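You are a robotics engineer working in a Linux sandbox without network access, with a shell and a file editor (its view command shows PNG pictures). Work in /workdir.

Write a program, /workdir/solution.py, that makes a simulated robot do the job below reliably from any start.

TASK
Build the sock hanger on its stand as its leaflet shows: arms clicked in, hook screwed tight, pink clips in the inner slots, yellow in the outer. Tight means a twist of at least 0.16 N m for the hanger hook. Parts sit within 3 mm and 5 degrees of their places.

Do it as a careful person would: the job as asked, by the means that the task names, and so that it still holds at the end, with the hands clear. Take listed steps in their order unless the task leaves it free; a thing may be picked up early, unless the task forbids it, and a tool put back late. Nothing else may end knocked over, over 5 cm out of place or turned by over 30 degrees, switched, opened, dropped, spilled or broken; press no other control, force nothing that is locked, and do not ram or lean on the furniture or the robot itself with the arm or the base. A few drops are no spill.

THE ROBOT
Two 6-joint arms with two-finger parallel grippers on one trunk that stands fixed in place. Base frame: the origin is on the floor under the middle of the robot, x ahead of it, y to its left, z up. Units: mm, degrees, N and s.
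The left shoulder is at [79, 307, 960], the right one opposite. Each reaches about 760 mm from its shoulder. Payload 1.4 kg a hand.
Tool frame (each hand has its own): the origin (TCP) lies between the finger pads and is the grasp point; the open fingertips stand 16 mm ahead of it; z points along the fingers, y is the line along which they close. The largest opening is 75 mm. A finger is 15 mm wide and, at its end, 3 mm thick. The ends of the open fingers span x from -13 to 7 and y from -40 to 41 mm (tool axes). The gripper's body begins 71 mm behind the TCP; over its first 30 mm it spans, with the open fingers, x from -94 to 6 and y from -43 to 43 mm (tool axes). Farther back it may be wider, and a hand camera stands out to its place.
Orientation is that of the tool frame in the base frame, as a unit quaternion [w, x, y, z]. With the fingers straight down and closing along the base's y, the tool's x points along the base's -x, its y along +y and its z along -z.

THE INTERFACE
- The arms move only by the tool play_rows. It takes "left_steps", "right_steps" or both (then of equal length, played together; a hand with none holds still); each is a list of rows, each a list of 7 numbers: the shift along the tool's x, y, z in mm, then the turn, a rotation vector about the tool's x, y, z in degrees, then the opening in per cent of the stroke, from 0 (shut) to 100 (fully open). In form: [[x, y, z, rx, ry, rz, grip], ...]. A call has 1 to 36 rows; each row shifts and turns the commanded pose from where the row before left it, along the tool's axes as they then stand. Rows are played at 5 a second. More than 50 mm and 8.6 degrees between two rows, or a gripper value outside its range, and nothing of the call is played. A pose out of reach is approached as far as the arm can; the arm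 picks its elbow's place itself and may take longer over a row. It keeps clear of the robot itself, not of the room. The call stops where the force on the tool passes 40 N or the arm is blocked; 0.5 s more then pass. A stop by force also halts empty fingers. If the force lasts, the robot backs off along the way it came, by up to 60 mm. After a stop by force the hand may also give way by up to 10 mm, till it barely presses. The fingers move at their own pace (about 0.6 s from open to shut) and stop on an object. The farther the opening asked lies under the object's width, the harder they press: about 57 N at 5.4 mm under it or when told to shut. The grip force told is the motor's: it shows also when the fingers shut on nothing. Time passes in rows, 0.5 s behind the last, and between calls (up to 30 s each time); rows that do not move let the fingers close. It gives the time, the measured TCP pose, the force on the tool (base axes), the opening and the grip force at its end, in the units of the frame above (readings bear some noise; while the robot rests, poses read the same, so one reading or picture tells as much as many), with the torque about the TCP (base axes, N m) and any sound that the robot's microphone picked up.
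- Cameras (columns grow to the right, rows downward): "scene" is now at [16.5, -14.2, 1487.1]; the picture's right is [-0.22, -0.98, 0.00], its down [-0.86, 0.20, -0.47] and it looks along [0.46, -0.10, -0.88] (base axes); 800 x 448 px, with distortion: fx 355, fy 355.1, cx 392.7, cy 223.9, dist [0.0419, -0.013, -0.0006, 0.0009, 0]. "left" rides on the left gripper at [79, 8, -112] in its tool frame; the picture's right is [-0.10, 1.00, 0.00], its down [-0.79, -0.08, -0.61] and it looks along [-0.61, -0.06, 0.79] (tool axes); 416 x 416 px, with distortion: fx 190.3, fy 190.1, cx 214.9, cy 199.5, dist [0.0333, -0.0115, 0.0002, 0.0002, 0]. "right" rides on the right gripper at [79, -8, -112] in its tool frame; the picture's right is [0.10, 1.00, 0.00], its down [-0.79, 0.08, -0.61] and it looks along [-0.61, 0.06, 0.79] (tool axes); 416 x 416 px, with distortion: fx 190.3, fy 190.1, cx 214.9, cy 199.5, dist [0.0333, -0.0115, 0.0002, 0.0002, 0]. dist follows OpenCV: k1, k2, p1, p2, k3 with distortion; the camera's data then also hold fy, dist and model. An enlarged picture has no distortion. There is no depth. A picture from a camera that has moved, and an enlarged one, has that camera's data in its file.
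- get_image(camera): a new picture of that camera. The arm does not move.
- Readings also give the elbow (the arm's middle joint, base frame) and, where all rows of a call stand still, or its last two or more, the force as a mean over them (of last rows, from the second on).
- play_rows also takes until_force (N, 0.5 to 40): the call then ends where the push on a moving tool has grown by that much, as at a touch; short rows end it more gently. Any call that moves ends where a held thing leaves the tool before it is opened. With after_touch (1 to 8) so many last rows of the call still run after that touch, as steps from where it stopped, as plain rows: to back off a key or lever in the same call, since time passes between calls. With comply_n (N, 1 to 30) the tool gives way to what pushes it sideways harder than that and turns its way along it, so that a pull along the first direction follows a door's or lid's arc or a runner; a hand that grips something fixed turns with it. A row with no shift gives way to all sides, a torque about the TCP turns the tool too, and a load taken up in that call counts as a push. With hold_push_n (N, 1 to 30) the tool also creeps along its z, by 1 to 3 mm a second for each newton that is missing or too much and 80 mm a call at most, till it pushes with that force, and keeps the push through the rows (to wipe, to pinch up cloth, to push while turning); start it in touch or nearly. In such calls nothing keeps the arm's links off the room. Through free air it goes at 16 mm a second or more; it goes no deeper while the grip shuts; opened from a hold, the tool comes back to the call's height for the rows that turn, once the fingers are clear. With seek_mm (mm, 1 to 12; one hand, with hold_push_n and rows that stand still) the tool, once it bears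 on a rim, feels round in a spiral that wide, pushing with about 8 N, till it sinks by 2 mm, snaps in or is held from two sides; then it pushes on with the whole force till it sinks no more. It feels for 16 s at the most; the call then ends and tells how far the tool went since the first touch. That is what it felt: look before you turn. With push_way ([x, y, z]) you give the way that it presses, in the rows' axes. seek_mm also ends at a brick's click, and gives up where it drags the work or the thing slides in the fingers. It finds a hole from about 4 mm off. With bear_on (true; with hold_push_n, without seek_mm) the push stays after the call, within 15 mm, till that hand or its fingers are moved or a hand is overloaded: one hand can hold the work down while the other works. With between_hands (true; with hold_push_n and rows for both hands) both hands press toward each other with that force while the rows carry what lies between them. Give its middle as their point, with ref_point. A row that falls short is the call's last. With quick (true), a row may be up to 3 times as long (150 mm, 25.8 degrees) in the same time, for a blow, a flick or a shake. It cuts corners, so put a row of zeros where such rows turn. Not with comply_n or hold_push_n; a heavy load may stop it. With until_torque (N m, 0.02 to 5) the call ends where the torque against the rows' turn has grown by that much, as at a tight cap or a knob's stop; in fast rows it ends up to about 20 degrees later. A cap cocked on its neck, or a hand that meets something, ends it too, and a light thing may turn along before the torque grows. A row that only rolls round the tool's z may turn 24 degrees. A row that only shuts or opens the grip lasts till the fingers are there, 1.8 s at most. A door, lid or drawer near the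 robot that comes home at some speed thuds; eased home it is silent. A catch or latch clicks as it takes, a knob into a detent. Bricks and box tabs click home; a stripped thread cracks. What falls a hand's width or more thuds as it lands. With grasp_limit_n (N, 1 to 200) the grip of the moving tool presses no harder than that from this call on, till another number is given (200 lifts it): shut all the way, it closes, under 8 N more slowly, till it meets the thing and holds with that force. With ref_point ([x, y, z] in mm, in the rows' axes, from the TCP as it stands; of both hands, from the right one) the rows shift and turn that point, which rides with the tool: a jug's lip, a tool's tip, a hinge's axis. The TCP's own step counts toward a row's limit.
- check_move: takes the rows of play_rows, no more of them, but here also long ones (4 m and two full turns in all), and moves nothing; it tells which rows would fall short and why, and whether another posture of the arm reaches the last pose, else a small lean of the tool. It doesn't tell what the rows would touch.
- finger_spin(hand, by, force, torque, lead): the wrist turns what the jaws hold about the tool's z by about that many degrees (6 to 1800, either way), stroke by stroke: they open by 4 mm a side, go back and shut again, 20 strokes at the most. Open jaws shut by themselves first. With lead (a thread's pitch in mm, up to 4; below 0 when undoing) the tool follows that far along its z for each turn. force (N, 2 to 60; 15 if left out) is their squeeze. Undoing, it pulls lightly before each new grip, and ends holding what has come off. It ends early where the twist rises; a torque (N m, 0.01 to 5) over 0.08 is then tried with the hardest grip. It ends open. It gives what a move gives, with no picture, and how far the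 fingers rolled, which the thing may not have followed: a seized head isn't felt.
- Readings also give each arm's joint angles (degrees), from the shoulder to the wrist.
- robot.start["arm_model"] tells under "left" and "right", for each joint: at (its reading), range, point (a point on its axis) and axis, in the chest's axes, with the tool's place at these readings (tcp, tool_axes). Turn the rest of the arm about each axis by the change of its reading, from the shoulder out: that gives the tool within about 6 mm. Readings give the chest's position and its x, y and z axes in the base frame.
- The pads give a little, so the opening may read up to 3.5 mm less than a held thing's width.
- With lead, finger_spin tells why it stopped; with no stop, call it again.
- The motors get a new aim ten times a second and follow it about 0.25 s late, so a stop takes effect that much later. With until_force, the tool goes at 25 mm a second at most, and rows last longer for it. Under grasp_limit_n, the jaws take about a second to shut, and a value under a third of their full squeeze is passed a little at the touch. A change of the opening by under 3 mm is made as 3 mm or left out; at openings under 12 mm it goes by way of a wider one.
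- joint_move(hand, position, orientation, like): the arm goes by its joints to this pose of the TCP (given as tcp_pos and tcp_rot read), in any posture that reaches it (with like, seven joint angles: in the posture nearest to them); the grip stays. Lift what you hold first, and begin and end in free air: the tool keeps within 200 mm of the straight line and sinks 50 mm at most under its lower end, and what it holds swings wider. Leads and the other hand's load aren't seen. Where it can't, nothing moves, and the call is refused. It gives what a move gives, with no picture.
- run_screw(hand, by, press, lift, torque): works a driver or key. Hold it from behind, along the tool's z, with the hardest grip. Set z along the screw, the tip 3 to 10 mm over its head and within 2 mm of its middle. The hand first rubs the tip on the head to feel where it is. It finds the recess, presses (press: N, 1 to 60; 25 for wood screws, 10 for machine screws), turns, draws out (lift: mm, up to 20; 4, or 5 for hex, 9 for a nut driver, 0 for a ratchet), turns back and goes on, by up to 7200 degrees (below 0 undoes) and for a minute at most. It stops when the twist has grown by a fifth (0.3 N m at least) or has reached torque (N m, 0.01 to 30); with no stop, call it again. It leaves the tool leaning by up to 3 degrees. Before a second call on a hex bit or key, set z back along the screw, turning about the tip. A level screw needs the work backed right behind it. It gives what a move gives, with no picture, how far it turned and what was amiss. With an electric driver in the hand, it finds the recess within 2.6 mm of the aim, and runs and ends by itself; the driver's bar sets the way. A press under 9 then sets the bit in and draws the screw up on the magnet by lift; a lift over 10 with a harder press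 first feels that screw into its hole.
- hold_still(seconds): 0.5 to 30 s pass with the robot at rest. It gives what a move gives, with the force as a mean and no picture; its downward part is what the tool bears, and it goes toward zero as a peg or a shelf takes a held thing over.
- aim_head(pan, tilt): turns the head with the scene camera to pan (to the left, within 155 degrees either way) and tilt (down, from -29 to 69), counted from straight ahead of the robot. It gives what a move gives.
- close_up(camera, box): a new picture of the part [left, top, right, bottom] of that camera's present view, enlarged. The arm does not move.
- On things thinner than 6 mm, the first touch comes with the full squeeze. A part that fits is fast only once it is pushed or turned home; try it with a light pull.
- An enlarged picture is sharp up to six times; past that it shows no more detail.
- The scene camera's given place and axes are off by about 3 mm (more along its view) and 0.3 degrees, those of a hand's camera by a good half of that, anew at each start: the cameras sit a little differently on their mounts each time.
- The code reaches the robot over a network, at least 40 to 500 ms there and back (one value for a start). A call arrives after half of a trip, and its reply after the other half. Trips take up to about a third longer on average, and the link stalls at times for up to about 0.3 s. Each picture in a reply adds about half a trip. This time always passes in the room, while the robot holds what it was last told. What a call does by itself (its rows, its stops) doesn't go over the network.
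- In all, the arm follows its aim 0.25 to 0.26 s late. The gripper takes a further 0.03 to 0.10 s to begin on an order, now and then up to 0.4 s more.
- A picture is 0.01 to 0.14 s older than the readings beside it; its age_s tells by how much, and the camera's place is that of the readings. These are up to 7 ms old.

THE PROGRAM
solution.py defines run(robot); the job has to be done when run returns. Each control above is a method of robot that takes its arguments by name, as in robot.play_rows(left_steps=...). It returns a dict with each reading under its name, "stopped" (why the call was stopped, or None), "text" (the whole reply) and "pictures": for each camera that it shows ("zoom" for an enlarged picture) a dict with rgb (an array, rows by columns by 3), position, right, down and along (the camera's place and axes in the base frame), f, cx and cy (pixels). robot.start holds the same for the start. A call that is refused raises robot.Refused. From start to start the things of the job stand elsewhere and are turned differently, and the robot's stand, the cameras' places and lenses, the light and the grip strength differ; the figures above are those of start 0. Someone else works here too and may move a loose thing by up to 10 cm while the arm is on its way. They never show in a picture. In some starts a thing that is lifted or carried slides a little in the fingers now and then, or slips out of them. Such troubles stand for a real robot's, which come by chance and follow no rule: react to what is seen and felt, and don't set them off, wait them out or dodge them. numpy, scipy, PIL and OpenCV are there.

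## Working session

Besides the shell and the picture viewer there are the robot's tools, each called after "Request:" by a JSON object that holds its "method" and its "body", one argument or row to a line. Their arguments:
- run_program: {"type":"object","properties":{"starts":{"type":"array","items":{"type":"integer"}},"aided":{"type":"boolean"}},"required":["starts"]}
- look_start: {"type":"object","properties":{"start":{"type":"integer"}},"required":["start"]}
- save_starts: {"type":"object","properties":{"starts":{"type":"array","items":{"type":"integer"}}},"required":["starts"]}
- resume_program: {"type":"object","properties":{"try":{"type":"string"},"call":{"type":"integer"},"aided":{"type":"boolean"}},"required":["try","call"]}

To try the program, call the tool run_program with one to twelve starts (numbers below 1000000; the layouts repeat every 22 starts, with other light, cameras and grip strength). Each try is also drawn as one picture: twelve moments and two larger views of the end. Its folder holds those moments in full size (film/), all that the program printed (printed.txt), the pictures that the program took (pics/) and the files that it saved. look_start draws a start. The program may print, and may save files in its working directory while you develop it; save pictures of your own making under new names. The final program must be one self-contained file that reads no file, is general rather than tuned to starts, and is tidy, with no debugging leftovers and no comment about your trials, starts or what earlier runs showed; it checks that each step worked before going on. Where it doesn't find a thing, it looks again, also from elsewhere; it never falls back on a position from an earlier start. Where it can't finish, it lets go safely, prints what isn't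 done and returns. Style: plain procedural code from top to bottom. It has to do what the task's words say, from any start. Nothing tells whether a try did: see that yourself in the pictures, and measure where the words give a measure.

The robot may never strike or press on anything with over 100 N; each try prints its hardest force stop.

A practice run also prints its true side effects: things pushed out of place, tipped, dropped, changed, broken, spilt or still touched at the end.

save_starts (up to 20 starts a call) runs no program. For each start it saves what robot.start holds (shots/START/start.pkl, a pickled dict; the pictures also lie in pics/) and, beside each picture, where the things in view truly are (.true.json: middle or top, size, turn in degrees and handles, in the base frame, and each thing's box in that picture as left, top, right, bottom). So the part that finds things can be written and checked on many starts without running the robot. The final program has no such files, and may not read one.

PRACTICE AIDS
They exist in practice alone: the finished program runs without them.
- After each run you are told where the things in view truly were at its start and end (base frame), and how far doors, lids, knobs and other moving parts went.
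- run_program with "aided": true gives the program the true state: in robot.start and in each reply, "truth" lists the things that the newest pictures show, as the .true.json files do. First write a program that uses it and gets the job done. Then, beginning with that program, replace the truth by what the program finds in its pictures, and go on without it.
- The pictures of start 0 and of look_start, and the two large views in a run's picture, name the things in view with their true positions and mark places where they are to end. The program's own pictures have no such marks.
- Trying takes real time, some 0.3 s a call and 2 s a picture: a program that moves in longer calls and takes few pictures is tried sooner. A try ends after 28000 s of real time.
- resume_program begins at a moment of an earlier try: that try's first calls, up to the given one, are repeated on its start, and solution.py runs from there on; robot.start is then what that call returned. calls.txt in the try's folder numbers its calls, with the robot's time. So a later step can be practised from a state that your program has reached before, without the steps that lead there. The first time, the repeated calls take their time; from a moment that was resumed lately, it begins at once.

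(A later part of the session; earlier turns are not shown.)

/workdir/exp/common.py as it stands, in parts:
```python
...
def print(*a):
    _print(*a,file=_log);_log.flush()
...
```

```bash
cd /workdir; cat src/20_shape* src/30_fit*
```

```text
# ---------------------------------------------------------------- shapes
# A shape is (edges, solids). A row of edges holds a point, the edge's direction, the normals
# of its two faces and whether these belong to one curved face. A solid is a set of half spaces.

def solid(points):
    return np.unique(ConvexHull(np.asarray(points, float)).equations.round(5), axis=0)


def column(outline, bottom, top):
    return [(x, y, z) for x, y in outline for z in (bottom, top)]


def circle(radius, count=48):
    angle = np.arange(count) * 2 * np.pi / count
    return np.c_[radius * np.cos(angle), radius * np.sin(angle)]


def oblong(x0, x1, y0, y1):
    return [(x0, y0), (x1, y0), (x1, y1), (x0, y1)]


def edge(start, end, first, second, curved=False):
    start, end = np.array(start, float), np.array(end, float)
    count = max(1, round(size(end - start) / 1.2))
    return [[*(start + (end - start) * (i + 0.5) / count), *unit(end - start), *first, *second, curved]
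            for i in range(count)]


def prism(outline, bottom, top, lid=True, foot=True, sides=True):
    corners = np.array(outline, float)
    runs = np.roll(corners, -1, 0) - corners
    normals = [unit((dy, -dx, 0)) for dx, dy in runs]
    rows = []
    for i, (a, b) in enumerate(zip(corners, corners + runs)):
        if lid:
            rows += edge((*a, top), (*b, top), UP, normals[i])
        if foot:
            rows += edge((*a, bottom), (*b, bottom), -UP, normals[i])
        if sides:
            rows += edge((*a, bottom), (*a, top), normals[i - 1], normals[i], normals[i - 1] @ normals[i] > 0.85)
    return np.array(rows)


def slab(outline, bottom, top, **which):
    return prism(outline, bottom, top, **which), [solid(column(outline, bottom, top))]


def drum(radius, bottom, top, count=48, **which):
    return prism(circle(radius, count), bottom, top, **which), [solid(column(circle(radius, 16), bottom, top))]


def placed(shape, frame):
    edges = shape[0].copy()
    edges[:, :3] = apply(frame, edges[:, :3])
    for k in (3, 6, 9):
        edges[:, k:k + 3] = edges[:, k:k + 3] @ frame[:3, :3].T
    back = inv(frame)
    return edges, [s @ back for s in shape[1]]


def joined(*shapes):
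    return np.vstack([s[0] for s in shapes]), [part for s in shapes for part in s[1]]


def hub_shape():
    """Origin: the middle of the hub's top face; the pockets lie at multiples of 60 degrees."""
    mouth = prism(oblong(14.8, 33.3, -6.35, 6.35), -1, 0, foot=False, sides=False)
    mouth[:, 9:12] = UP
    return joined(drum(38, -17.7, 0, 96), drum(12, 0, 9.7, foot=False), drum(3, 9.7, 20.5, 24, foot=False, lid=False),
                  *[placed((mouth, []), spin(60 * k)) for k in range(6)])


def stand_shape():
    return joined(drum(42, -89.3, -81.4, 96), drum(32.5, -26.6, -17.7, 64, lid=False),
                  drum(12, -81.4, -26.6, lid=False, foot=False))


def arm_shape():
    """Origin: on the hub's axis, level with the bar's underside; x runs outward."""
    def slot(x):
        return [(x - 11, -6), (x - 11, -12), (x - 5.5, -12), (x - 2.55, -7), (x - 2.55, 2.55), (x + 2.55, 2.55),
                (x + 2.55, -7), (x + 5.5, -12), (x + 11, -12)]
    outline = ([(15, -6)] + slot(76) + [(87, -6)] + slot(125)
               + [(136, 9), (114, 9), (114, 6), (87, 6), (87, 9), (65, 9), (65, 6), (15, 6)])
    peg, point = oblong(15, 33, -6, 6), oblong(16.5, 31.5, -4.5, 4.5)
    edges = np.vstack([prism(outline, 0, 9), prism(peg, -8.7, 0, lid=False, foot=False),
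                       prism(point, -10.3, 0, lid=False, sides=False)])
    solids = [solid(column(oblong(15, 73.4, -6, 6), 0, 9)), solid(column(oblong(78.6, 122.4, -6, 6), 0, 9)),
              solid(column(peg, -8.7, 0) + column(point, -10.3, 0))]
    for x in (76, 125):
        solids.append(solid(column(oblong(x - 11, x + 11, 2.55, 9), 0, 9)))
        solids += [solid(column([(x + s * 11, -12), (x + s * 5.5, -12), (x + s * 2.55, -7), (x + s * 2.55, 9),
                                 (x + s * 11, 9)], 0, 9)) for s in (1, -1)]
    return edges, solids


def bevel(radius, bottom, top):
    """The upper rim of a chamfer."""
    rim = prism(circle(radius, 32), bottom, top, foot=False, sides=False)
    rim[:, 9:12] = (rim[:, 9:12] + UP) / np.sqrt(2)
    return rim, [solid(column(circle(radius, 16), bottom, top))]


def hook_shape():
    """Origin: the middle of the collar's underside; the open side of the loop faces x."""
    bore = prism(circle(5.5, 32), 0, 1, lid=False, sides=False)
    bore[:, 9:12] = -UP
    parts = [drum(18.95, 0, 12.5), bevel(15.45, 12.5, 15.9), (bore, [])]
    for a, b in zip(WIRE, WIRE[1:]):
        way = unit(b - a)
        parts.append(placed(drum(4, 0, size(b - a), 16, lid=False, foot=False),
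                            pose(a, np.c_[np.cross((0, 1, 0), way), (0, 1, 0), way])))
    return joined(*parts)


def clip_shape():
    """Origin: the middle of the head's underside; x runs along the crossbar."""
    outline = [(1.7, -47.4), (0.3, -53), (0.3, -74), (3.85, -74), (6.2, -62.5), (5.75, -49.4), (8.85, -23.4), (6.1, -23.4)]
    edges = prism(outline, -4.85, 4.85)
    solids = [solid(column(part, -4.85, 4.85)) for part in ([outline[0]] + outline[5:], outline[:6])]
    leg = placed((edges[(edges[:, 0] > 1.69) | (edges[:, 1] < -73.9)], solids), pose(turn=(90, 0, 0)))
    return joined(drum(6.5, 0, 10.7, 32), bevel(5, 10.7, 12.25), drum(1.8, -19.6, 0, 16, lid=False, foot=False),
                  slab(oblong(-8.6, 8.6, -2.5, 2.5), -23.9, -19.6), leg, placed(leg, spin(180)))


def block_shape():
    """Origin: the middle of the underside; the holes stand in two rows along y."""
    mouth = prism(oblong(-8.65, 8.65, -5.8, 5.8), 29, 30, foot=False, sides=False)
    mouth[:, 9:12] = UP
    return joined(slab(oblong(-40, 40, -130, 130), 0, 30), *[placed((mouth, []), pose((*hole[:2, 3], 0))) for hole in HOLES])


def depth_in(points, solids):
    """How far each point is outside of the solids; inside it is below zero."""
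    return np.min([(points @ planes[:, :3].T + planes[:, 3]).max(1) for planes in solids], axis=0)


def cloud(shape, gap):
    """Points spread through a shape's bulk."""
    corners = shape[0][:, :3]
    grid = np.stack(np.meshgrid(*[np.linspace(a + 0.2, b - 0.2, int((b - a) / gap) + 2)
                                  for a, b in zip(corners.min(0), corners.max(0))]), -1).reshape(-1, 3)
    return grid[depth_in(grid, shape[1]) < 0]


def hand_parts(width):
    """The corners of the two fingers, the gripper's body, its motor and its camera, in the tool's frame."""
    outline = [(5.5, 16, 2.8), (-6, 16, 2.8), (6, -11, 8), (-30, -11, 8), (8, -62, 26), (-90, -62, 26), (-75, -45, 18)]
    fingers = [[(x, s * (width / 2 + y), z) for x, z, thick in outline for y in (0, thick)] for s in (1, -1)]
    return fingers + [column(oblong(-94, 8, -45, 45), -100, -62), column(circle(36, 12) - (44, 0), -200, -100),
                      apply(pose((79, 0, -112), (0, -37.7, 0)), column(oblong(-15, 15, -23, 23), -28, 2)),
                      column(oblong(-8, 79, -12, 12), -140, -130)]


def skin(corners, gap):
    """Points spread over the faces of a convex body."""
    corners, points = np.array(corners, float), []
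    for a, b, c in corners[ConvexHull(corners).simplices]:
        n = int(2 * max(size(b - a), size(c - a), size(c - b)) / gap) + 1
        points += [a + (b - a) * i / n + (c - a) * j / n for i in range(n + 1) for j in range(n + 1 - i)]
    points = np.array(points)
    return np.vstack([corners, points[np.unique(np.round(points / gap), axis=0, return_index=True)[1]]])


def fingertip_shape(width):
    """The fingertips' outline as the hand's own camera sees it."""
    line = np.array([(-17.2, 0.06, 3.2), (-5.9, 0.12, 16), (5.1, 0.12, 15.65), (5.1, 2.8, 15.45), (5.1, 7.5, -10.8)])
    lines = [(line + (0, width / 2, 0)) * (1, s, 1) for s in (1, -1)]
    return np.array([row for line in lines for a, b in zip(line, line[1:]) for row in edge(a, b, UP, -UP)]), []


WIRE = np.array([(0, 0, 16), (0, 0, 26), (-1.9, 0, 31)]
                + [(18 * np.cos(a), 0, 54 + 18 * np.sin(a)) for a in np.radians(np.linspace(223, -3, 11))])
HOLES = [pose((x, y, 80.5)) for x in (-22, 22) for y in range(-110, 111, 44)]
LEAFLET_FACE = pose(turn=(60, 0, 0))
LEAFLET = placed(slab(oblong(-210, 210, 0, 297), -1, 0, foot=False, sides=False), LEAFLET_FACE)
LEAFLET_POINTS = apply(LEAFLET_FACE, np.stack(np.meshgrid(np.arange(-216, 217, 4), np.arange(0, 305, 4), [0]), -1).reshape(-1, 3))
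HUB, STAND, ARM, HOOK, CLIP, BLOCK = hub_shape(), stand_shape(), arm_shape(), hook_shape(), clip_shape(), block_shape()


# ---------------------------------------------------------------- fitting shapes to pictures
# "view" is a shape's frame in the camera's frame; "cover" lists solids, in the camera's frame, that may hide it.

def hidden(points, eye, solids, margin):
    hit = np.zeros(len(points), bool)
    ways = eye - points
    for planes in solids:
        depth, rate = points @ planes[:, :3].T + planes[:, 3] - margin, ways @ planes[:, :3].T
        cross = -depth / np.where(rate == 0, 1e-9, rate)
        hit |= np.where(rate < 0, cross, 0).max(1).clip(0) < np.where(rate >= 0, cross, 1).min(1).clip(None, 1)
    return hit


def in_sight(picture, shape, view, cover=(), border=4):
    """The edge points that should show: their rows, spots and normals in the picture."""
    edges = shape[0]
    eye = inv(view)[:3, 3]
    ways = eye - edges[:, :3]
    ways /= np.linalg.norm(ways, axis=1)[:, None]
    a, b = (ways * edges[:, 6:9]).sum(1), (ways * edges[:, 9:12]).sum(1)
    points = apply(view, edges[:, :3])
    rows = np.flatnonzero(((a * b < 0) | ((edges[:, 12] == 0) & (np.minimum(a, b) > 0.15))) & (points[:, 2] > 20))
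    spots = pixels(picture, points[rows])
    rows = rows[((spots > border) & (spots < np.array(picture["rgb"].shape[1::-1]) - border)).all(1)]
    rows = rows[~hidden(edges[rows, :3], eye, shape[1], -0.15)]
    rows = rows[~hidden(points[rows], np.zeros(3), cover, 1.0)]
    spots = pixels(picture, points[rows])
    along = pixels(picture, apply(view, edges[rows, :3] + 0.3 * edges[rows, 3:6])) - spots
    length = np.linalg.norm(along, axis=1)
    plain = length * points[rows, 2] > 0.06 * picture["f"]
    return rows[plain], spots[plain], (along[plain] / length[plain, None])[:, ::-1] * (-1, 1)


def toned(picture):
    """The picture smoothed, with its dark parts lifted."""
    if "toned" not in picture:
        picture["toned"] = 14 * np.sqrt(cv2.GaussianBlur(picture["rgb"].astype(np.float32), (0, 0), 0.8) + 20)
    return picture["toned"]


def nearest_edges(picture, spots, normals, span):
    """How far along its normal each spot is from an edge of the picture, and that edge's weight."""
    steps = np.arange(-span - 1, span + 1.01, 0.5)
    profile = 0
    for side in (-1.5, 0, 1.5):
        grid = ((spots + side * normals[:, ::-1] * (1, -1))[:, None] + steps[None, :, None] * normals[:, None]).astype(np.float32)
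        profile += cv2.remap(toned(picture), grid[..., 0], grid[..., 1], cv2.INTER_LINEAR, borderMode=cv2.BORDER_REPLICATE) / 3
    slope, steps = np.linalg.norm(profile[:, 2:] - profile[:, :-2], axis=2), steps[1:-1]
    peaks = (slope[:, 1:-1] >= slope[:, :-2]) & (slope[:, 1:-1] > slope[:, 2:])
    merit = peaks * np.minimum(slope[:, 1:-1], 18) * np.exp(-(steps[1:-1] / span) ** 2)
    i, j = np.arange(len(spots)), merit.argmax(1) + 1
    a, b, c = slope[i, j - 1], slope[i, j], slope[i, j + 1]
    offsets = steps[j] + np.clip(0.25 * (a - c) / np.minimum(a - 2 * b + c, -1e-6), -0.5, 0.5)
    return offsets, np.clip((b - 2) / 8, 0, 1) * (merit.max(1) > 0)


def refine(picture, shape, view, cover=(), give=(10, 10, 10, 6, 6, 6), spans=(8, 6, 4, 3, 2, 2)):
    """Pulls a shape onto the picture's edges; give is how far (mm, degrees) it may be from view.

    Returns the new view, the share of its edges found, their count and the fit's information matrix."""
    step, stiffness = np.zeros(6), np.diag(1 / np.array(give, float) ** 2)
    for span in spans:
        rows, spots, normals = in_sight(picture, shape, nudged(view, step), cover)
        if len(rows) < 12:
            return dict(view=view, share=0.0, count=0, info=np.zeros((6, 6)))
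        offsets, weights = nearest_edges(picture, spots, normals, span)
        points = shape[0][rows, :3]
        slopes = np.array([((pixels(picture, apply(nudged(view, step + d), points)) - spots) * normals).sum(1) / 0.01
                           for d in np.eye(6) * 0.01]).T
        change, scale = np.zeros(6), max(0.5, span / 4)
        for k in range(8):
            trust = 0.3 * weights / (1 + ((slopes @ change - offsets) / (scale * (3 if k < 2 else 1))) ** 2)
            info = slopes.T @ (slopes * trust[:, None])
            change = np.linalg.solve(info + stiffness, slopes.T @ (trust * offsets) - stiffness @ step)
        step = step + change
    share = float(np.mean((abs(slopes @ change - offsets) < 1.2) & (weights > 0.15)))
    return dict(view=nudged(view, step), share=share, count=len(rows), info=info)


def edge_maps(picture, shrink):
    """For eight directions, how plainly the shrunk picture has an edge across each."""
    key = ("maps", shrink)
    if key not in picture:
        small = cv2.resize(toned(picture), None, fx=1 / shrink, fy=1 / shrink, interpolation=cv2.INTER_AREA)
        dx, dy = cv2.Sobel(small, cv2.CV_32F, 1, 0) / 4, cv2.Sobel(small, cv2.CV_32F, 0, 1) / 4
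        slope = np.array([np.linalg.norm(dx * np.cos(a) + dy * np.sin(a), axis=2) for a in np.arange(8) * np.pi / 8], np.float32)
        plain = np.clip((slope - 2 * np.roll(slope, 4, 0) - 2) / 25, 0, 1)
        picture[key] = np.array([cv2.GaussianBlur(m, (0, 0), 1.0) for m in plain - 0.5 * plain.mean(0)])
    return picture[key]


def slide(picture, shape, view, cover, reach, shrink):
    """The best of all sideways shifts of a view, up to reach pixels: its merit and the shifted view."""
    rows, spots, normals = in_sight(picture, shape, view, cover, -reach / 2)
    if len(rows) < 12:
        return -1.0, view
    few = np.linspace(0, len(rows) - 1, min(len(rows), 240)).astype(int)
    n = int(reach / shrink) + 1
    maps = np.pad(edge_maps(picture, shrink), ((0, 0), (2 * n + 2,) * 2, (2 * n + 2,) * 2))
    corners = np.round((spots[few] + 0.5) / shrink - 0.5).astype(int) + n + 2
    ways = np.round(np.arctan2(normals[few, 1], normals[few, 0]) * 8 / np.pi).astype(int) % 8
    merit = sum(maps[k, y:y + 2 * n + 1, x:x + 2 * n + 1] for k, (x, y) in zip(ways, corners)) / len(few)
    shift = (np.array(np.unravel_index(merit.argmax(), merit.shape)[::-1]) - n) * shrink
    middle = apply(view, shape[0][rows, :3]).mean(0)
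    way = rays(picture, pixels(picture, middle) + shift)[0]
    return float(merit.max() * np.sqrt(len(rows))), pose(unit(way) * size(middle) - middle) @ view


def search(picture, shape, views, reach, cover=(), give=(10, 10, 10, 6, 6, 6), grain=1.2):
    """The best fit among several guessed views, each of which may be off sideways by reach (mm)."""
    scale = picture["f"] / apply(views[0], shape[0][:, :3].mean(0))[2]
    shrink = int(np.clip(round(grain * scale), 1, 8))
    tries = sorted((slide(picture, shape, v, cover, reach * scale, shrink) for v in views), key=lambda t: -t[0])
    spans = [s for s in (12, 8, 6, 4) if s <= 2 * shrink + 2] + [3, 3, 2, 2]
    fits = [refine(picture, shape, view, cover, give, spans) for _, view in tries[:2 + len(tries) // 8] + [(0, views[0])]]
    return max(fits, key=lambda fit: (fit["share"] - 0.3) * fit["count"])
```

```bash
cd /workdir; for s in 156 159; do echo == $s; grep -E "^[0-9]+\.[0-9] |Setback|^seat|turned" runs/061_start$s/log.txt | cut -c1-170 | tail -42; done; grep -l "does not make out an arm" runs/05[5-9]_*/log.txt runs/06*/log.txt
```

```text
== 156
296.6 hook table [663.  98. 720.] left -> table None via  -20 45 [13.4, 7.3]
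340.9 arm table [422. 174. 732.] right -> pocket ('arm', 1)  7 90 45 [13.4]
392.0 arm table [371.  74. 737.] left -> table None via  40 19 [13.1, 1.2, 5.4]
429.4 arm table [421. 151. 733.] right -> pocket ('arm', 0)   30 40 [6.1, 1.8, 6.5]
485.7 arm table [399. 206. 734.] right -> pocket ('arm', 4)  7 93 45 [1.7, 8.3]
531.0 arm table [496. 150. 737.] left -> table None via  -100 19 [8.1]
563.5 arm table [432. 255. 733.] right -> pocket ('arm', 2)   -28 40 [1.1]
628.1 hook table [ 415. -119.  720.] right -> stud ('hook', 0)   50 40 [0.1]
1057.2 pink hole [ 554. -269.  803.] right -> slot ('pink', 3) via  23 25 [15.0, 0.3, 0.0, 0.0, 0.0, 1.2]
seat [ 0.58 -0.95  0.19  0.25  0.36 -0.36] -0.7 0.9 91 4.7
1112.6 pink slot [ 544. -113.  818.] left -> slot ('pink', 0)   -30 70 [8.0, 0.3, 0.0, 0.0, 0.0, 1.9]
Setback: the hand's camera does not make out an arm's slot
1189.3 pink slot [670. -27. 818.] right -> slot ('pink', 3) via  -26 75 [13.4, 11.5, 14.0, 8.3, 13.5, 16.6]
seat [ 0.94 -0.8   0.91  1.43  0.55  1.04] -0.8 0.88 273 6.2
1254.3 pink slot [ 545. -114.  818.] right -> slot ('pink', 5)   36 50 [8.2, 0.3, 0.0, 0.0, 0.0, 1.6]
seat [-1.68 -0.63  1.09 -1.88  1.32 -1.87] 0.6 0.71 235 7.1
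1312.1 pink hole [ 343. -193.  801.] left -> slot ('pink', 1) via  -28 45 [13.2, 0.2, 0.0, 0.0, 0.0]
seat [ 0.3   0.16  0.18 -1.91  2.02  2.79] 0.2 0.75 342 3.1
1372.9 pink slot [602.   6. 818.] left -> slot ('pink', 0)   -72 80 [12.3, 0.3, 0.3, 0.3, 0.3]
seat [ 0.17 -0.97  0.35 -0.2  -0.45  2.03] -1.0 0.84 284 4.7
1426.6 pink hole [ 430. -206.  802.] left -> slot ('pink', 1)   -25 45 [1.3, 0.0, 0.0, 0.0]
seat [ 1.23  0.18  0.19 -2.23  1.55  1.51] 0.2 0.76 345 3.4
1475.0 pink hole [ 517. -219.  803.] right -> slot ('pink', 2)   58 35 [0.0, 0.0, 0.0]
seat [ 0.18 -0.88  2.36 -0.75 -0.06  2.71] -0.9 0.88 279 4.4
1523.0 pink hole [ 467. -256.  802.] right -> slot ('pink', 4)   14 30 [0.0, 0.0]
seat [-0.91  0.72  0.71 -1.08 -0.32 -0.76] -0.7 0.93 286 5.7
1566.0 pink hole [ 380. -243.  801.] right -> slot ('pink', 3)   36 25 [0.0]
seat [-0.79  0.95  0.97 -0.64  0.64  0.55] -0.9 0.75 112 4.3
1617.7 yellow hole [ 562. -227.  801.] right -> slot ('yellow', 3) via  -20 25 [11.3, 0.1, 0.0, 0.0, 0.0, 1.4]
seat [-1.06  1.13  2.08  1.6   0.35  1.2 ] 0.7 0.87 293 6.0
1671.5 yellow slot [ 505. -143.  818.] left -> slot ('yellow', 0)   -54 80 [3.9, 0.2, 0.0, 0.0, 0.0, 2.0]
seat [ 0.85  1.24  0.24  0.48  0.43 -1.1 ] -1.2 0.83 229 5.2
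1729.8 yellow hole [ 475. -213.  800.] right -> slot ('yellow', 5)   20 55 [0.1, 0.0, 0.0, 0.0, 1.4]
seat [-0.37 -1.58  0.14  2.16 -2.12 -0.74] -1.6 0.75 332 6.1
1787.9 yellow hole [ 388. -200.  799.] left -> slot ('yellow', 1)   -19 40 [0.1, 0.0, 0.0, 0.0]
seat [-0.61 -0.21  0.09  2.81 -1.8   2.74] 0.2 0.8 348 3.6
1841.9 yellow hole [ 511. -264.  801.] right -> slot ('yellow', 4)   14 25 [0.0, 0.0, 0.0]
seat [ 0.21 -0.29  0.87  1.44  0.28 -0.87] -0.3 0.9 298 5.9
1888.8 yellow hole [ 424. -250.  799.] right -> slot ('yellow', 2)   56 25 [0.0, 0.0]
seat [-0.86 -0.01  0.16  1.27  0.19  0.99] 0.0 0.84 286 5.1
1930.1 yellow hole [ 337. -237.  798.] right -> slot ('yellow', 3)   -35 25 [0.0]
seat [ 0.18  0.7   1.98  1.17  0.37 -0.48] 0.7 0.93 292 6.1
== 159
153.7 fetch arm [614. 280. 737.] 0 left -> [490. 234. 733.] 6 [21. -0.  6.] [-0.26 -0.97] [-0.25 -0.96]
218.1 arm table [538.  34. 733.] left -> table None via 2 -80 31 [14.2, 9.8, 0.1, 0.0, 9.0, 6.3]
270.1 arm table [372. -12. 733.] right -> pocket ('arm', 0)   30 45 [7.6, 9.8, 0.1, 0.2, 9.0, 6.3]
333.5 arm table [375. 244. 738.] right -> pocket ('arm', 4)  9 90 46 [0.1, 9.0]
384.5 arm table [520. 299. 733.] left -> pocket ('arm', 2)   -30 35 [0.1]
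440.0 arm table [488. 237. 733.] left -> pocket ('arm', 1)  7 -91 50 [14.2, 8.0, 6.3]
Setback: the part sits so in the fingers that the hand cannot bring it to its place
498.1 arm table [ 358. -113.  733.] left -> pocket ('arm', 1)  9 -91 51 [22.2, 7.2, 6.3]
568.5 arm table [518. 266. 737.] left -> table None via  -100 19 [7.2, 6.3]
598.2 arm table [432. 134. 734.] right -> pocket ('arm', 3)   29 30 [0.2, 6.3]
655.0 arm table [566. 273. 737.] left -> pocket ('arm', 5)   -30 45 [7.8]
728.8 hook table [702. 270. 740.] left -> table None via  -47 28 [23.6]
790.4 hook table [427. 295. 743.] left -> table None via  -150 55 [10.9]
836.0 hook table [415. -20. 719.] right -> stud ('hook', 0)   60 45 [0.2]
1422.1 pink hole [ 415. -185.  798.] left -> slot ('pink', 0)   -41 65 [15.7, 0.2, 0.1, 0.0, 0.0, 0.4]
Setback: the hand's camera does not make out an arm's slot
1535.5 pink table [355.  27. 727.] left -> slot ('pink', 0)   -71 85 [6.2, 1.4, 0.2, 0.0, 0.0, 2.5]
seat [-0.68  2.61 -0.1  -1.39  0.51  1.22] -2.6 0.88 271 4.0
1614.9 pink hole [ 586. -218.  803.] right -> slot ('pink', 5)   39 50 [1.4, 0.2, 0.0, 0.0, 2.4]
seat [-0.32 -1.05 -1.48 -0.53 -0.12 -0.39] -1.0 0.74 223 8.2
1686.1 pink hole [ 448. -235.  803.] left -> slot ('pink', 1)   -37 50 [1.4, 0.2, 0.0, 0.0]
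seat [-1.32  0.3   0.25  1.72 -2.48  0.51] -0.3 0.81 334 3.4
1748.2 pink hole [ 620. -269.  803.] right -> slot ('pink', 2)   63 40 [0.2, 0.0, 0.0]
seat [-0.86 -0.97 -0.06  2.34  0.15  0.77] 1.0 0.77 278 4.7
1808.4 pink hole [ 534. -252.  803.] right -> slot ('pink', 4)   10 35 [0.0, 0.0]
seat [-0.41 -1.32  0.1   1.24  0.41 -2.09] -1.3 0.89 302 5.1
1859.1 pink hole [ 499. -201.  803.] right -> slot ('pink', 3)   30 30 [0.0]
seat [ 0.57 -0.68  0.96  0.66 -0.59 -0.  ] -0.7 0.92 87 4.4
1921.7 yellow hole [ 406. -228.  798.] left -> slot ('yellow', 0)   -55 75 [4.9, 0.2, 0.0, 0.0, 0.0, 2.2]
seat [-0.61  2.09  0.36  3.3   0.5   3.41] -2.1 0.85 205 4.8
1992.5 yellow hole [ 458. -194.  799.] right -> slot ('yellow', 5)   20 55 [0.2, 0.0, 0.0, 0.0, 2.1]
seat [-0.96 -1.05 -0.11  1.44 -1.66  0.71] -1.0 0.79 325 6.1
2063.2 yellow hole [ 492. -245.  799.] left -> slot ('yellow', 1)   -34 60 [1.6, 0.0, 0.0, 0.0]
seat [ 1.88  2.56  0.06  0.54 -0.79  1.39] -2.6 0.87 311 4.1
2135.8 yellow hole [ 630. -228.  800.] right -> slot ('yellow', 2)   64 35 [0.0, 0.0, 0.0]
seat [ 1.49 -1.02 -0.8   2.91 -0.24  3.88] 1.0 0.74 278 4.6
2193.8 yellow hole [ 579. -262.  800.] right -> slot ('yellow', 4)   14 30 [0.0, 0.0]
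seat [ 0.51  0.3   1.06  1.45  0.71 -1.43] 0.3 0.94 298 5.7
2245.6 yellow hole [ 544. -211.  799.] right -> slot ('yellow', 3)   -19 25 [0.0]
seat [ 0.92 -0.9   0.14  1.8   1.53 -0.3 ] -0.9 0.87 299 6.2
runs/056_start118/log.txt
runs/061_start156/log.txt
runs/061_start159/log.txt
```

```bash
cd /workdir; cat > /tmp/tilts.py <<'E'
import glob,re,collections
rows=[]
for f in sorted(glob.glob('runs/0[56]*_start*/log.txt')):
    L=open(f).read().split('\n')
    cur=None
    for l in L:
        m=re.match(r"^(\d+\.\d) (pink|yellow) (\w+) \[.*?\] (left|right) -> slot \('(\w+)', (\d)\) (via)? *(-?\d+) (\d+) ",l)
        if re.match(r"^\d+\.\d ",l):
            cur=None
        if m:
            cur=dict(run=f.split('/')[1],kind=m[2],src=m[3],hand=m[4],k=int(m[6]),via=bool(m[7]),head=int(m[8]),tilt=int(m[9]),res='?',counts=[])
            rows.append(cur)
        elif cur is not None:
            if l.startswith('seat') and cur['res']=='?': cur['res']='ok'
            elif l.startswith('Setback'): cur['res']=l[9:50]; cur=None
            elif 'see_slot' in l: cur['counts'].append(int(l.split()[5]))
print(collections.Counter(r['tilt'] for r in rows))
for r in sorted(rows,key=lambda r:(r['tilt'],r['kind'],r['k'],r['head'])):
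    if r['tilt']>=65: print(r['run'],r['kind'],r['k'],r['src'],r['hand'][0],r['head'],r['tilt'],r['res'],r['counts'][-7:])
E
python3 /tmp/tilts.py
```

```text
Counter({25: 185, 35: 93, 45: 68, 30: 66, 40: 59, 50: 52, 55: 37, 75: 29, 80: 14, 60: 13, 70: 12, 85: 9, 20: 4, 65: 1})
061_start159 pink 0 hole l -41 65 the hand's camera does not make out an ar [315, 115, 110, 0, 0]
053_start104 pink 0 slot l -76 70 the left hand stopped on its way: None [304]
061_start147 pink 0 hole l -76 70 ok [205, 246, 244, 222, 214]
061_start148 pink 0 slot l -75 70 ok [305, 327, 124, 233, 237, 224, 218]
061_start156 pink 0 slot l -30 70 the hand's camera does not make out an ar [314, 245, 229, 210, 193, 0, 0]
056_start121 pink 1 hole l -57 70 ok [250, 325, 276, 258, 288]
059_start134 pink 3 table l -46 70 ok [414, 277, 266, 290, 260]
056_start131 pink 4 table l -6 70 ok [377, 210, 219, 255, 0, 45]
056_start113 yellow 0 hole l -70 70 ok [353, 261, 272, 264, 234]
059_start135 yellow 0 hole l -70 70 ok [341, 254, 262, 261, 264]
059_start141 yellow 0 slot l -61 70 ok [222, 224, 299, 226, 232, 223, 204]
056_start115 yellow 0 hole l -55 70 ok [341, 228, 236, 230, 197]
059_start141 yellow 0 slot l -55 70 ok [265, 263, 290, 332, 221, 227, 229]
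053_start105 pink 0 hole l -90 75 ok [234, 388, 377, 261, 223]
053_start103 pink 0 hole l -82 75 ok [219, 315, 244, 224, 212]
053_start108 pink 0 hole l -81 75 ok [210, 357, 301, 233, 224]
061_start152 pink 0 hole l -81 75 ok [147, 342, 307, 227, 219]
056_start121 pink 0 hole l -74 75 a clip did not get into its slot: None [319]
053_start109 pink 0 slot l -69 75 ok [296, 242, 376, 379, 237, 245]
056_start131 pink 0 slot l -69 75 a clip did not get into its slot: None [278, 278]
059_start134 pink 0 slot l -69 75 the part sits so in the fingers that the  [339, 347]
059_start134 pink 0 slot l -69 75 the left hand stopped on its way: None [320, 338]
060_start134 pink 0 slot l -69 75 ok [347, 344, 377, 373, 381, 318, 220]
061_start153 pink 0 slot l -69 75 ok [290, 277, 368, 386, 369, 294, 216]
053_start106 pink 0 slot l -68 75 the left hand stopped on its way: None [340]
053_start104 pink 3 table l -49 75 ok [407, 288, 275, 400, 392, 308, 257]
061_start156 pink 3 slot r -26 75 ok [316, 329, 371, 287, 398, 414, 291]
056_start131 pink 4 table l 2 75 the part sits so in the fingers that the  [428, 360, 393, 415]
053_start103 yellow 0 hole l -75 75 ok [365, 256, 266, 251, 261]
053_start108 yellow 0 hole l -75 75 ok [363, 393, 323, 259, 267]
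061_start152 yellow 0 hole l -75 75 ok [237, 358, 356, 277, 276]
061_start147 yellow 0 hole l -70 75 ok [303, 374, 383, 351, 251]
053_start109 yellow 0 hole l -55 75 ok [332, 350, 356, 329, 229]
056_start121 yellow 0 slot l -55 75 ok [251, 245, 269, 339, 344, 321, 220]
056_start131 yellow 0 hole l -55 75 ok [343, 330, 322, 223, 233]
059_start137 yellow 0 hole l -55 75 ok [206, 342, 340, 341, 222]
059_start143 yellow 0 slot l -55 75 ok [240, 263, 152, 344, 340, 309, 233]
061_start159 yellow 0 hole l -55 75 ok [186, 335, 332, 282, 226]
056_start121 yellow 0 slot l -54 75 ok [235, 237, 199, 350, 343, 341, 235]
059_start134 yellow 0 hole l -54 75 ok [264, 341, 357, 342, 226]
061_start153 yellow 0 hole l -54 75 ok [256, 343, 349, 344, 226]
056_start121 yellow 1 hole l -40 75 ok [387, 288, 261, 246, 257]
056_start115 pink 0 hole l -76 80 ok [219, 382, 383, 359, 243]
059_start137 pink 0 hole l -76 80 ok [245, 380, 373, 362, 241]
061_start156 pink 0 slot l -72 80 ok [365, 371, 153, 381, 365, 347, 238]
056_start112 pink 0 slot l -69 80 ok [399, 145, 378, 372, 365, 240]
056_start131 pink 0 slot l -69 80 ok [413, 142, 380, 383, 362, 244]
059_start137 yellow 0 slot l -60 80 ok [334, 344, 229, 360, 363, 340, 223]
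056_start121 yellow 0 slot l -57 80 ok [359, 373, 286, 352, 354, 310, 222]
056_start112 yellow 0 hole l -55 80 ok [250, 342, 353, 343, 226]
061_start156 yellow 0 slot l -54 80 ok [362, 353, 215, 345, 363, 345, 227]
056_start128 yellow 0 slot l -52 80 ok [324, 194, 344, 343, 312, 229]
053_start106 yellow 0 slot l -51 80 ok [333, 171, 349, 370, 355, 232]
061_start150 yellow 0 slot l -49 80 ok [245, 250, 153, 357, 361, 345, 232]
056_start121 yellow 3 slot l -1 80 ok [322, 310, 224, 299, 287, 284, 214]
056_start121 yellow 3 slot l 0 80 ok [360, 338, 304, 364, 367, 373, 278]
056_start121 pink 0 table l -73 85 ok [234, 375, 384, 335, 344]
059_start134 pink 0 table l -73 85 the left hand stopped on its way: None []
059_start134 pink 0 table l -73 85 the fingers did not get the pink part []
059_start134 pink 0 table l -73 85 the fingers did not get the pink part []
059_start134 pink 0 table l -73 85 ok [247, 377, 376, 344, 346]
061_start159 pink 0 table l -71 85 ok [210, 380, 385, 341, 336]
053_start106 pink 0 table l -69 85 the pink part is not where it was seen []
053_start106 pink 0 table l -69 85 the left hand stopped on its way: None []
053_start106 pink 0 table l -69 85 ok [148, 386, 386, 360, 355]
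```

```bash
cd /workdir; for d in runs/05[369]_start* runs/061_start*; do s=${d##*start}; echo "$d L$((s%22)) $(grep -E '^block ' $d/log.txt | sed -n '1p;$p' | tr '\n' ' ') | $(grep -E '^block ' $d/log.txt | awk '$3!="[0." && $3!="[-0." {l=$0} END{print l}') | $(grep -E '^leaflet ' $d/log.txt | head -3| tr '\n' ' ')"; done | sort -k2,2V | cut -c1-220
```

```text
runs/053_start110 L0 block 45.1 [0. 0. 0.] block 45.1 [0. 0. 0.]  |  | leaflet 37.2 [0. 0. 0.] leaflet 36.8 [0. 0. 0.] leaflet 37.3 [0. 0. 0.] 
runs/059_start132 L0 block 43.2 [0. 0. 0.] block 43.5 [0. 0. 0.]  |  | leaflet 37.3 [0. 0. 0.] leaflet 37.3 [0. 0. 0.] leaflet 37.4 [0. 0. 0.] 
runs/053_start111 L1 block 2.1 [0. 0. 0.] block 2.7 [0. 0. 0.]  |  | leaflet 8.0 [0. 0. 0.] leaflet 8.1 [0. 0. 0.] leaflet 8.0 [0. 0. 0.] 
runs/059_start133 L1 block 2.9 [0. 0. 0.] block 3.1 [0. 0. 0.]  |  | leaflet 12.6 [0. 0. 0.] leaflet 12.6 [0. 0. 0.] leaflet 14.1 [0. 0. 0.] 
runs/056_start112 L2 block -3.3 [0. 0. 0.] block 3.6 [0. 0. 0.]  | block 3.3 [-3.64 -0.04 -1.47] | leaflet -0.3 [0. 0. 0.] leaflet 13.1 [ 1.   15.34  1.3 ] leaflet 12.6 [0. 0. 0.] 
runs/059_start134 L2 block -2.1 [0. 0. 0.] block 6.5 [0. 0. 0.]  | block 6.1 [ -4.19   0.4  178.26] | leaflet -1.1 [0. 0. 0.] leaflet 14.8 [-0.17 17.26  0.96] leaflet 13.8 [0. 0. 0.] 
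runs/061_start156 L2 block -1.9 [0. 0. 0.] block 6.9 [0. 0. 0.]  | block 6.9 [-4.99 -1.64 -1.81] | leaflet -1.4 [0. 0. 0.] leaflet 9.6 [-1.67 11.93  0.6 ] leaflet 16.0 [0. 0. 0.] 
runs/056_start113 L3 block 24.4 [0. 0. 0.] block 25.0 [0. 0. 0.]  |  | leaflet 56.4 [0. 0. 0.] leaflet 53.6 [0. 0. 0.] leaflet 53.5 [0. 0. 0.] 
runs/059_start135 L3 block 24.7 [0. 0. 0.] block 24.9 [0. 0. 0.]  |  | leaflet 60.5 [0. 0. 0.] leaflet 60.2 [0. 0. 0.] leaflet 60.3 [0. 0. 0.] 
runs/056_start114 L4 block 6.3 [0. 0. 0.] block 6.6 [0. 0. 0.]  |  | leaflet 31.3 [0. 0. 0.] leaflet 31.0 [0. 0. 0.] leaflet 30.7 [0. 0. 0.] 
runs/059_start136 L4 block 5.8 [0. 0. 0.] block 6.1 [0. 0. 0.]  |  | leaflet 27.2 [0. 0. 0.] leaflet 26.7 [0. 0. 0.] leaflet 26.4 [0. 0. 0.] 
runs/056_start115 L5 block 39.6 [0. 0. 0.] block 39.9 [0. 0. 0.]  |  | leaflet -27.0 [0. 0. 0.] leaflet -1.4 [-0.29 28.79  2.19] leaflet 0.3 [0. 0. 0.] 
runs/059_start137 L5 block 39.0 [0. 0. 0.] block 39.5 [0. 0. 0.]  |  | leaflet -28.7 [0. 0. 0.] leaflet -5.3 [-1.87 25.33  1.35] leaflet 11.0 [-2.92 38.3  -1.06] 
runs/061_start159 L5 block 41.8 [0. 0. 0.] block 42.4 [0. 0. 0.]  |  | leaflet -25.6 [0. 0. 0.] leaflet -3.4 [-6.06 24.76  1.8 ] leaflet 8.6 [-7.69 33.66 -0.36] 
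runs/056_start116 L6 block 65.6 [0. 0. 0.] block 65.1 [0. 0. 0.]  |  | leaflet -1.0 [0. 0. 0.] leaflet 9.3 [-1.67  6.43 -2.62] leaflet 9.2 [0. 0. 0.] 
runs/059_start138 L6 block 64.9 [0. 0. 0.] block 66.1 [0. 0. 0.]  |  | leaflet 3.6 [0. 0. 0.] leaflet -0.3 [0. 0. 0.] leaflet 8.9 [ 0.03  7.11 -1.48] 
runs/056_start117 L7 block -7.1 [0. 0. 0.] block 2.3 [0. 0. 0.]  | block 2.2 [-8.65 -1.76 -0.37] | leaflet 29.1 [0. 0. 0.] leaflet 27.9 [0. 0. 0.] leaflet 27.8 [0. 0. 0.] 
runs/059_start139 L7 block -6.6 [0. 0. 0.] block 5.2 [0. 0. 0.]  | block 5.1 [8.9  2.54 2.68] | leaflet 30.3 [0. 0. 0.] leaflet 28.8 [0. 0. 0.] leaflet 28.5 [0. 0. 0.] 
runs/056_start118 L8 block -51.5 [0. 0. 0.] block 4.1 [0. 0. 0.]  | block 2.4 [  61.4    10.84 -160.13] | leaflet 27.9 [0. 0. 0.] leaflet 30.0 [0. 0. 0.] leaflet 28.9 [0. 0. 0.] 
runs/059_start140 L8 block -53.1 [0. 0. 0.] block 5.4 [0. 0. 0.]  | block 5.6 [ -61.62  -13.19 -165.47] | leaflet 28.6 [0. 0. 0.] leaflet 29.8 [0. 0. 0.] leaflet 30.4 [0. 0. 0.] 
runs/056_start119 L9 block -7.0 [0. 0. 0.] block 3.3 [0. 0. 0.]  | block 2.9 [-7.54 -0.09 -3.18] | leaflet 62.6 [0. 0. 0.] leaflet 61.6 [0. 0. 0.] leaflet 61.6 [0. 0. 0.] 
runs/059_start141 L9 block -8.2 [0. 0. 0.] block 3.2 [0. 0. 0.]  | block 2.9 [-8.51 -0.51 -3.02] | leaflet 58.7 [0. 0. 0.] leaflet 59.8 [0. 0. 0.] leaflet 60.1 [0. 0. 0.] 
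runs/056_start120 L10 block -73.7 [0. 0. 0.] block 1.8 [0. 0. 0.]  | block 2.0 [-96.27  -9.81 155.44] | leaflet 42.7 [0. 0. 0.] leaflet 48.3 [0. 0. 0.] leaflet 44.6 [0. 0. 0.] 
runs/059_start142 L10 block -73.1 [0. 0. 0.] block 7.9 [0. 0. 0.]  | block 7.8 [-99.56  31.23 -20.61] | leaflet 45.2 [0. 0. 0.] leaflet 46.3 [0. 0. 0.] leaflet 46.3 [0. 0. 0.] 
runs/056_start121 L11 block 48.7 [0. 0. 0.] block 49.7 [0. 0. 0.]  |  | leaflet 60.3 [0. 0. 0.] leaflet 60.3 [0. 0. 0.] leaflet 60.3 [0. 0. 0.] 
runs/059_start143 L11 block 49.7 [0. 0. 0.] block 50.3 [0. 0. 0.]  |  | leaflet 61.0 [0. 0. 0.] leaflet 60.2 [0. 0. 0.] leaflet 58.8 [0. 0. 0.] 
runs/053_start100 L12 block -40.4 [0. 0. 0.] block 4.5 [0. 0. 0.]  | block 4.5 [-37.17   3.71  -7.88] | leaflet 51.0 [0. 0. 0.] leaflet 50.9 [0. 0. 0.] leaflet 49.0 [0. 0. 0.] 
runs/061_start144 L12 block -41.3 [0. 0. 0.] block 3.0 [0. 0. 0.]  | block 3.4 [-36.27   6.3   -8.81] | leaflet 50.6 [0. 0. 0.] leaflet 48.3 [0. 0. 0.] leaflet 51.0 [0. 0. 0.] 
runs/053_start101 L13 block 58.2 [0. 0. 0.] block 59.3 [0. 0. 0.]  |  | leaflet 26.8 [0. 0. 0.] leaflet 26.8 [0. 0. 0.] leaflet 31.9 [0. 0. 0.] 
runs/061_start145 L13 block 57.8 [0. 0. 0.] block 58.6 [0. 0. 0.]  |  | leaflet 26.4 [0. 0. 0.] leaflet 26.4 [0. 0. 0.] leaflet 26.4 [0. 0. 0.] 
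runs/053_start102 L14 block 31.0 [0. 0. 0.] block 31.0 [0. 0. 0.]  |  | leaflet -12.0 [0. 0. 0.] leaflet 17.6 [ 1.47 23.22  4.48] leaflet 11.8 [0. 0. 0.] 
runs/061_start146 L14 block 30.6 [0. 0. 0.] block 30.7 [0. 0. 0.]  |  | leaflet -12.9 [0. 0. 0.] leaflet 13.4 [ 0.84 20.04  4.34] leaflet 14.9 [0. 0. 0.] 
runs/053_start103 L15 block -12.1 [0. 0. 0.] block 3.8 [0. 0. 0.]  | block 3.2 [  16.34    2.13 -175.94] | leaflet 61.4 [0. 0. 0.] leaflet 61.8 [0. 0. 0.] leaflet 61.9 [0. 0. 0.] 
runs/061_start147 L15 block -10.2 [0. 0. 0.] block 2.3 [0. 0. 0.]  | block 2.6 [  -1.71  -13.32 -179.95] | leaflet 66.1 [0. 0. 0.] leaflet 62.8 [0. 0. 0.] leaflet 67.5 [0. 0. 0.] 
runs/053_start104 L16 block -4.4 [0. 0. 0.] block 3.0 [0. 0. 0.]  | block 2.9 [ 5.32  0.07 -1.89] | leaflet 54.0 [0. 0. 0.] leaflet 52.1 [0. 0. 0.] leaflet 52.3 [0. 0. 0.] 
runs/061_start148 L16 block -4.8 [0. 0. 0.] block 2.7 [0. 0. 0.]  | block 2.1 [ 5.08  0.05 -1.79] | leaflet 52.0 [0. 0. 0.] leaflet 53.2 [0. 0. 0.] leaflet 53.2 [0. 0. 0.] 
runs/053_start105 L17 block -40.0 [0. 0. 0.] block 11.1 [0. 0. 0.]  | block 11.1 [ 49.11  -2.63 -10.85] | leaflet 68.2 [0. 0. 0.] leaflet 66.6 [0. 0. 0.] leaflet 66.6 [0. 0. 0.] 
runs/061_start149 L17 block -41.0 [0. 0. 0.] block 5.3 [0. 0. 0.]  | block 5.1 [ 44.1   -4.2  172.77] | leaflet 72.3 [0. 0. 0.] leaflet 72.2 [0. 0. 0.] leaflet 72.3 [0. 0. 0.] 
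runs/053_start106 L18 block -14.1 [0. 0. 0.] block 2.3 [0. 0. 0.]  | block 2.2 [ 12.32   0.35 174.89] | leaflet -33.2 [0. 0. 0.] leaflet -3.0 [-3.58 25.19 -3.11] leaflet 0.5 [0. 0. 0.] 
runs/056_start128 L18 block -13.8 [0. 0. 0.] block 2.4 [0. 0. 0.]  | block 2.6 [-13.62  -1.06 174.73] | leaflet -32.4 [0. 0. 0.] leaflet 1.6 [ 6.6  27.95 -3.76] leaflet -4.8 [0. 0. 0.] 
runs/061_start150 L18 block -13.4 [0. 0. 0.] block 1.7 [0. 0. 0.]  | block 1.6 [11.63 -0.58 -4.96] | leaflet -30.9 [0. 0. 0.] leaflet -2.9 [ 4.23 26.77 -0.76] leaflet -0.4 [0. 0. 0.] 
runs/053_start107 L19 block 39.4 [0. 0. 0.] block 39.4 [0. 0. 0.]  |  | leaflet 48.8 [0. 0. 0.] leaflet 51.7 [0. 0. 0.] leaflet 50.4 [0. 0. 0.] 
runs/061_start151 L19 block 39.6 [0. 0. 0.] block 39.8 [0. 0. 0.]  |  | leaflet 56.9 [0. 0. 0.] leaflet 56.0 [0. 0. 0.] leaflet 56.3 [0. 0. 0.] 
runs/053_start108 L20 block -47.4 [0. 0. 0.] block 4.0 [0. 0. 0.]  | block 3.8 [44.26 -4.47 -8.98] | leaflet 28.0 [0. 0. 0.] leaflet 28.0 [0. 0. 0.] leaflet 27.5 [0. 0. 0.] 
runs/061_start152 L20 block -47.7 [0. 0. 0.] block 2.6 [0. 0. 0.]  | block 2.1 [ 41.52  -4.42 169.91] | leaflet 27.3 [0. 0. 0.] leaflet 28.1 [0. 0. 0.] leaflet 30.4 [0. 0. 0.] 
runs/053_start109 L21 block 32.5 [0. 0. 0.] block 32.2 [0. 0. 0.]  |  | leaflet 42.2 [0. 0. 0.] leaflet 42.2 [0. 0. 0.] leaflet 42.2 [0. 0. 0.] 
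runs/056_start131 L21 block 31.5 [0. 0. 0.] block 31.9 [0. 0. 0.]  |  | leaflet 40.8 [0. 0. 0.] leaflet 45.7 [0. 0. 0.] leaflet 40.7 [0. 0. 0.] 
runs/061_start153 L21 block 34.8 [0. 0. 0.] block 34.9 [0. 0. 0.]  |  | leaflet 45.9 [0. 0. 0.] leaflet 47.8 [0. 0. 0.] leaflet 47.9 [0. 0. 0.] 
```

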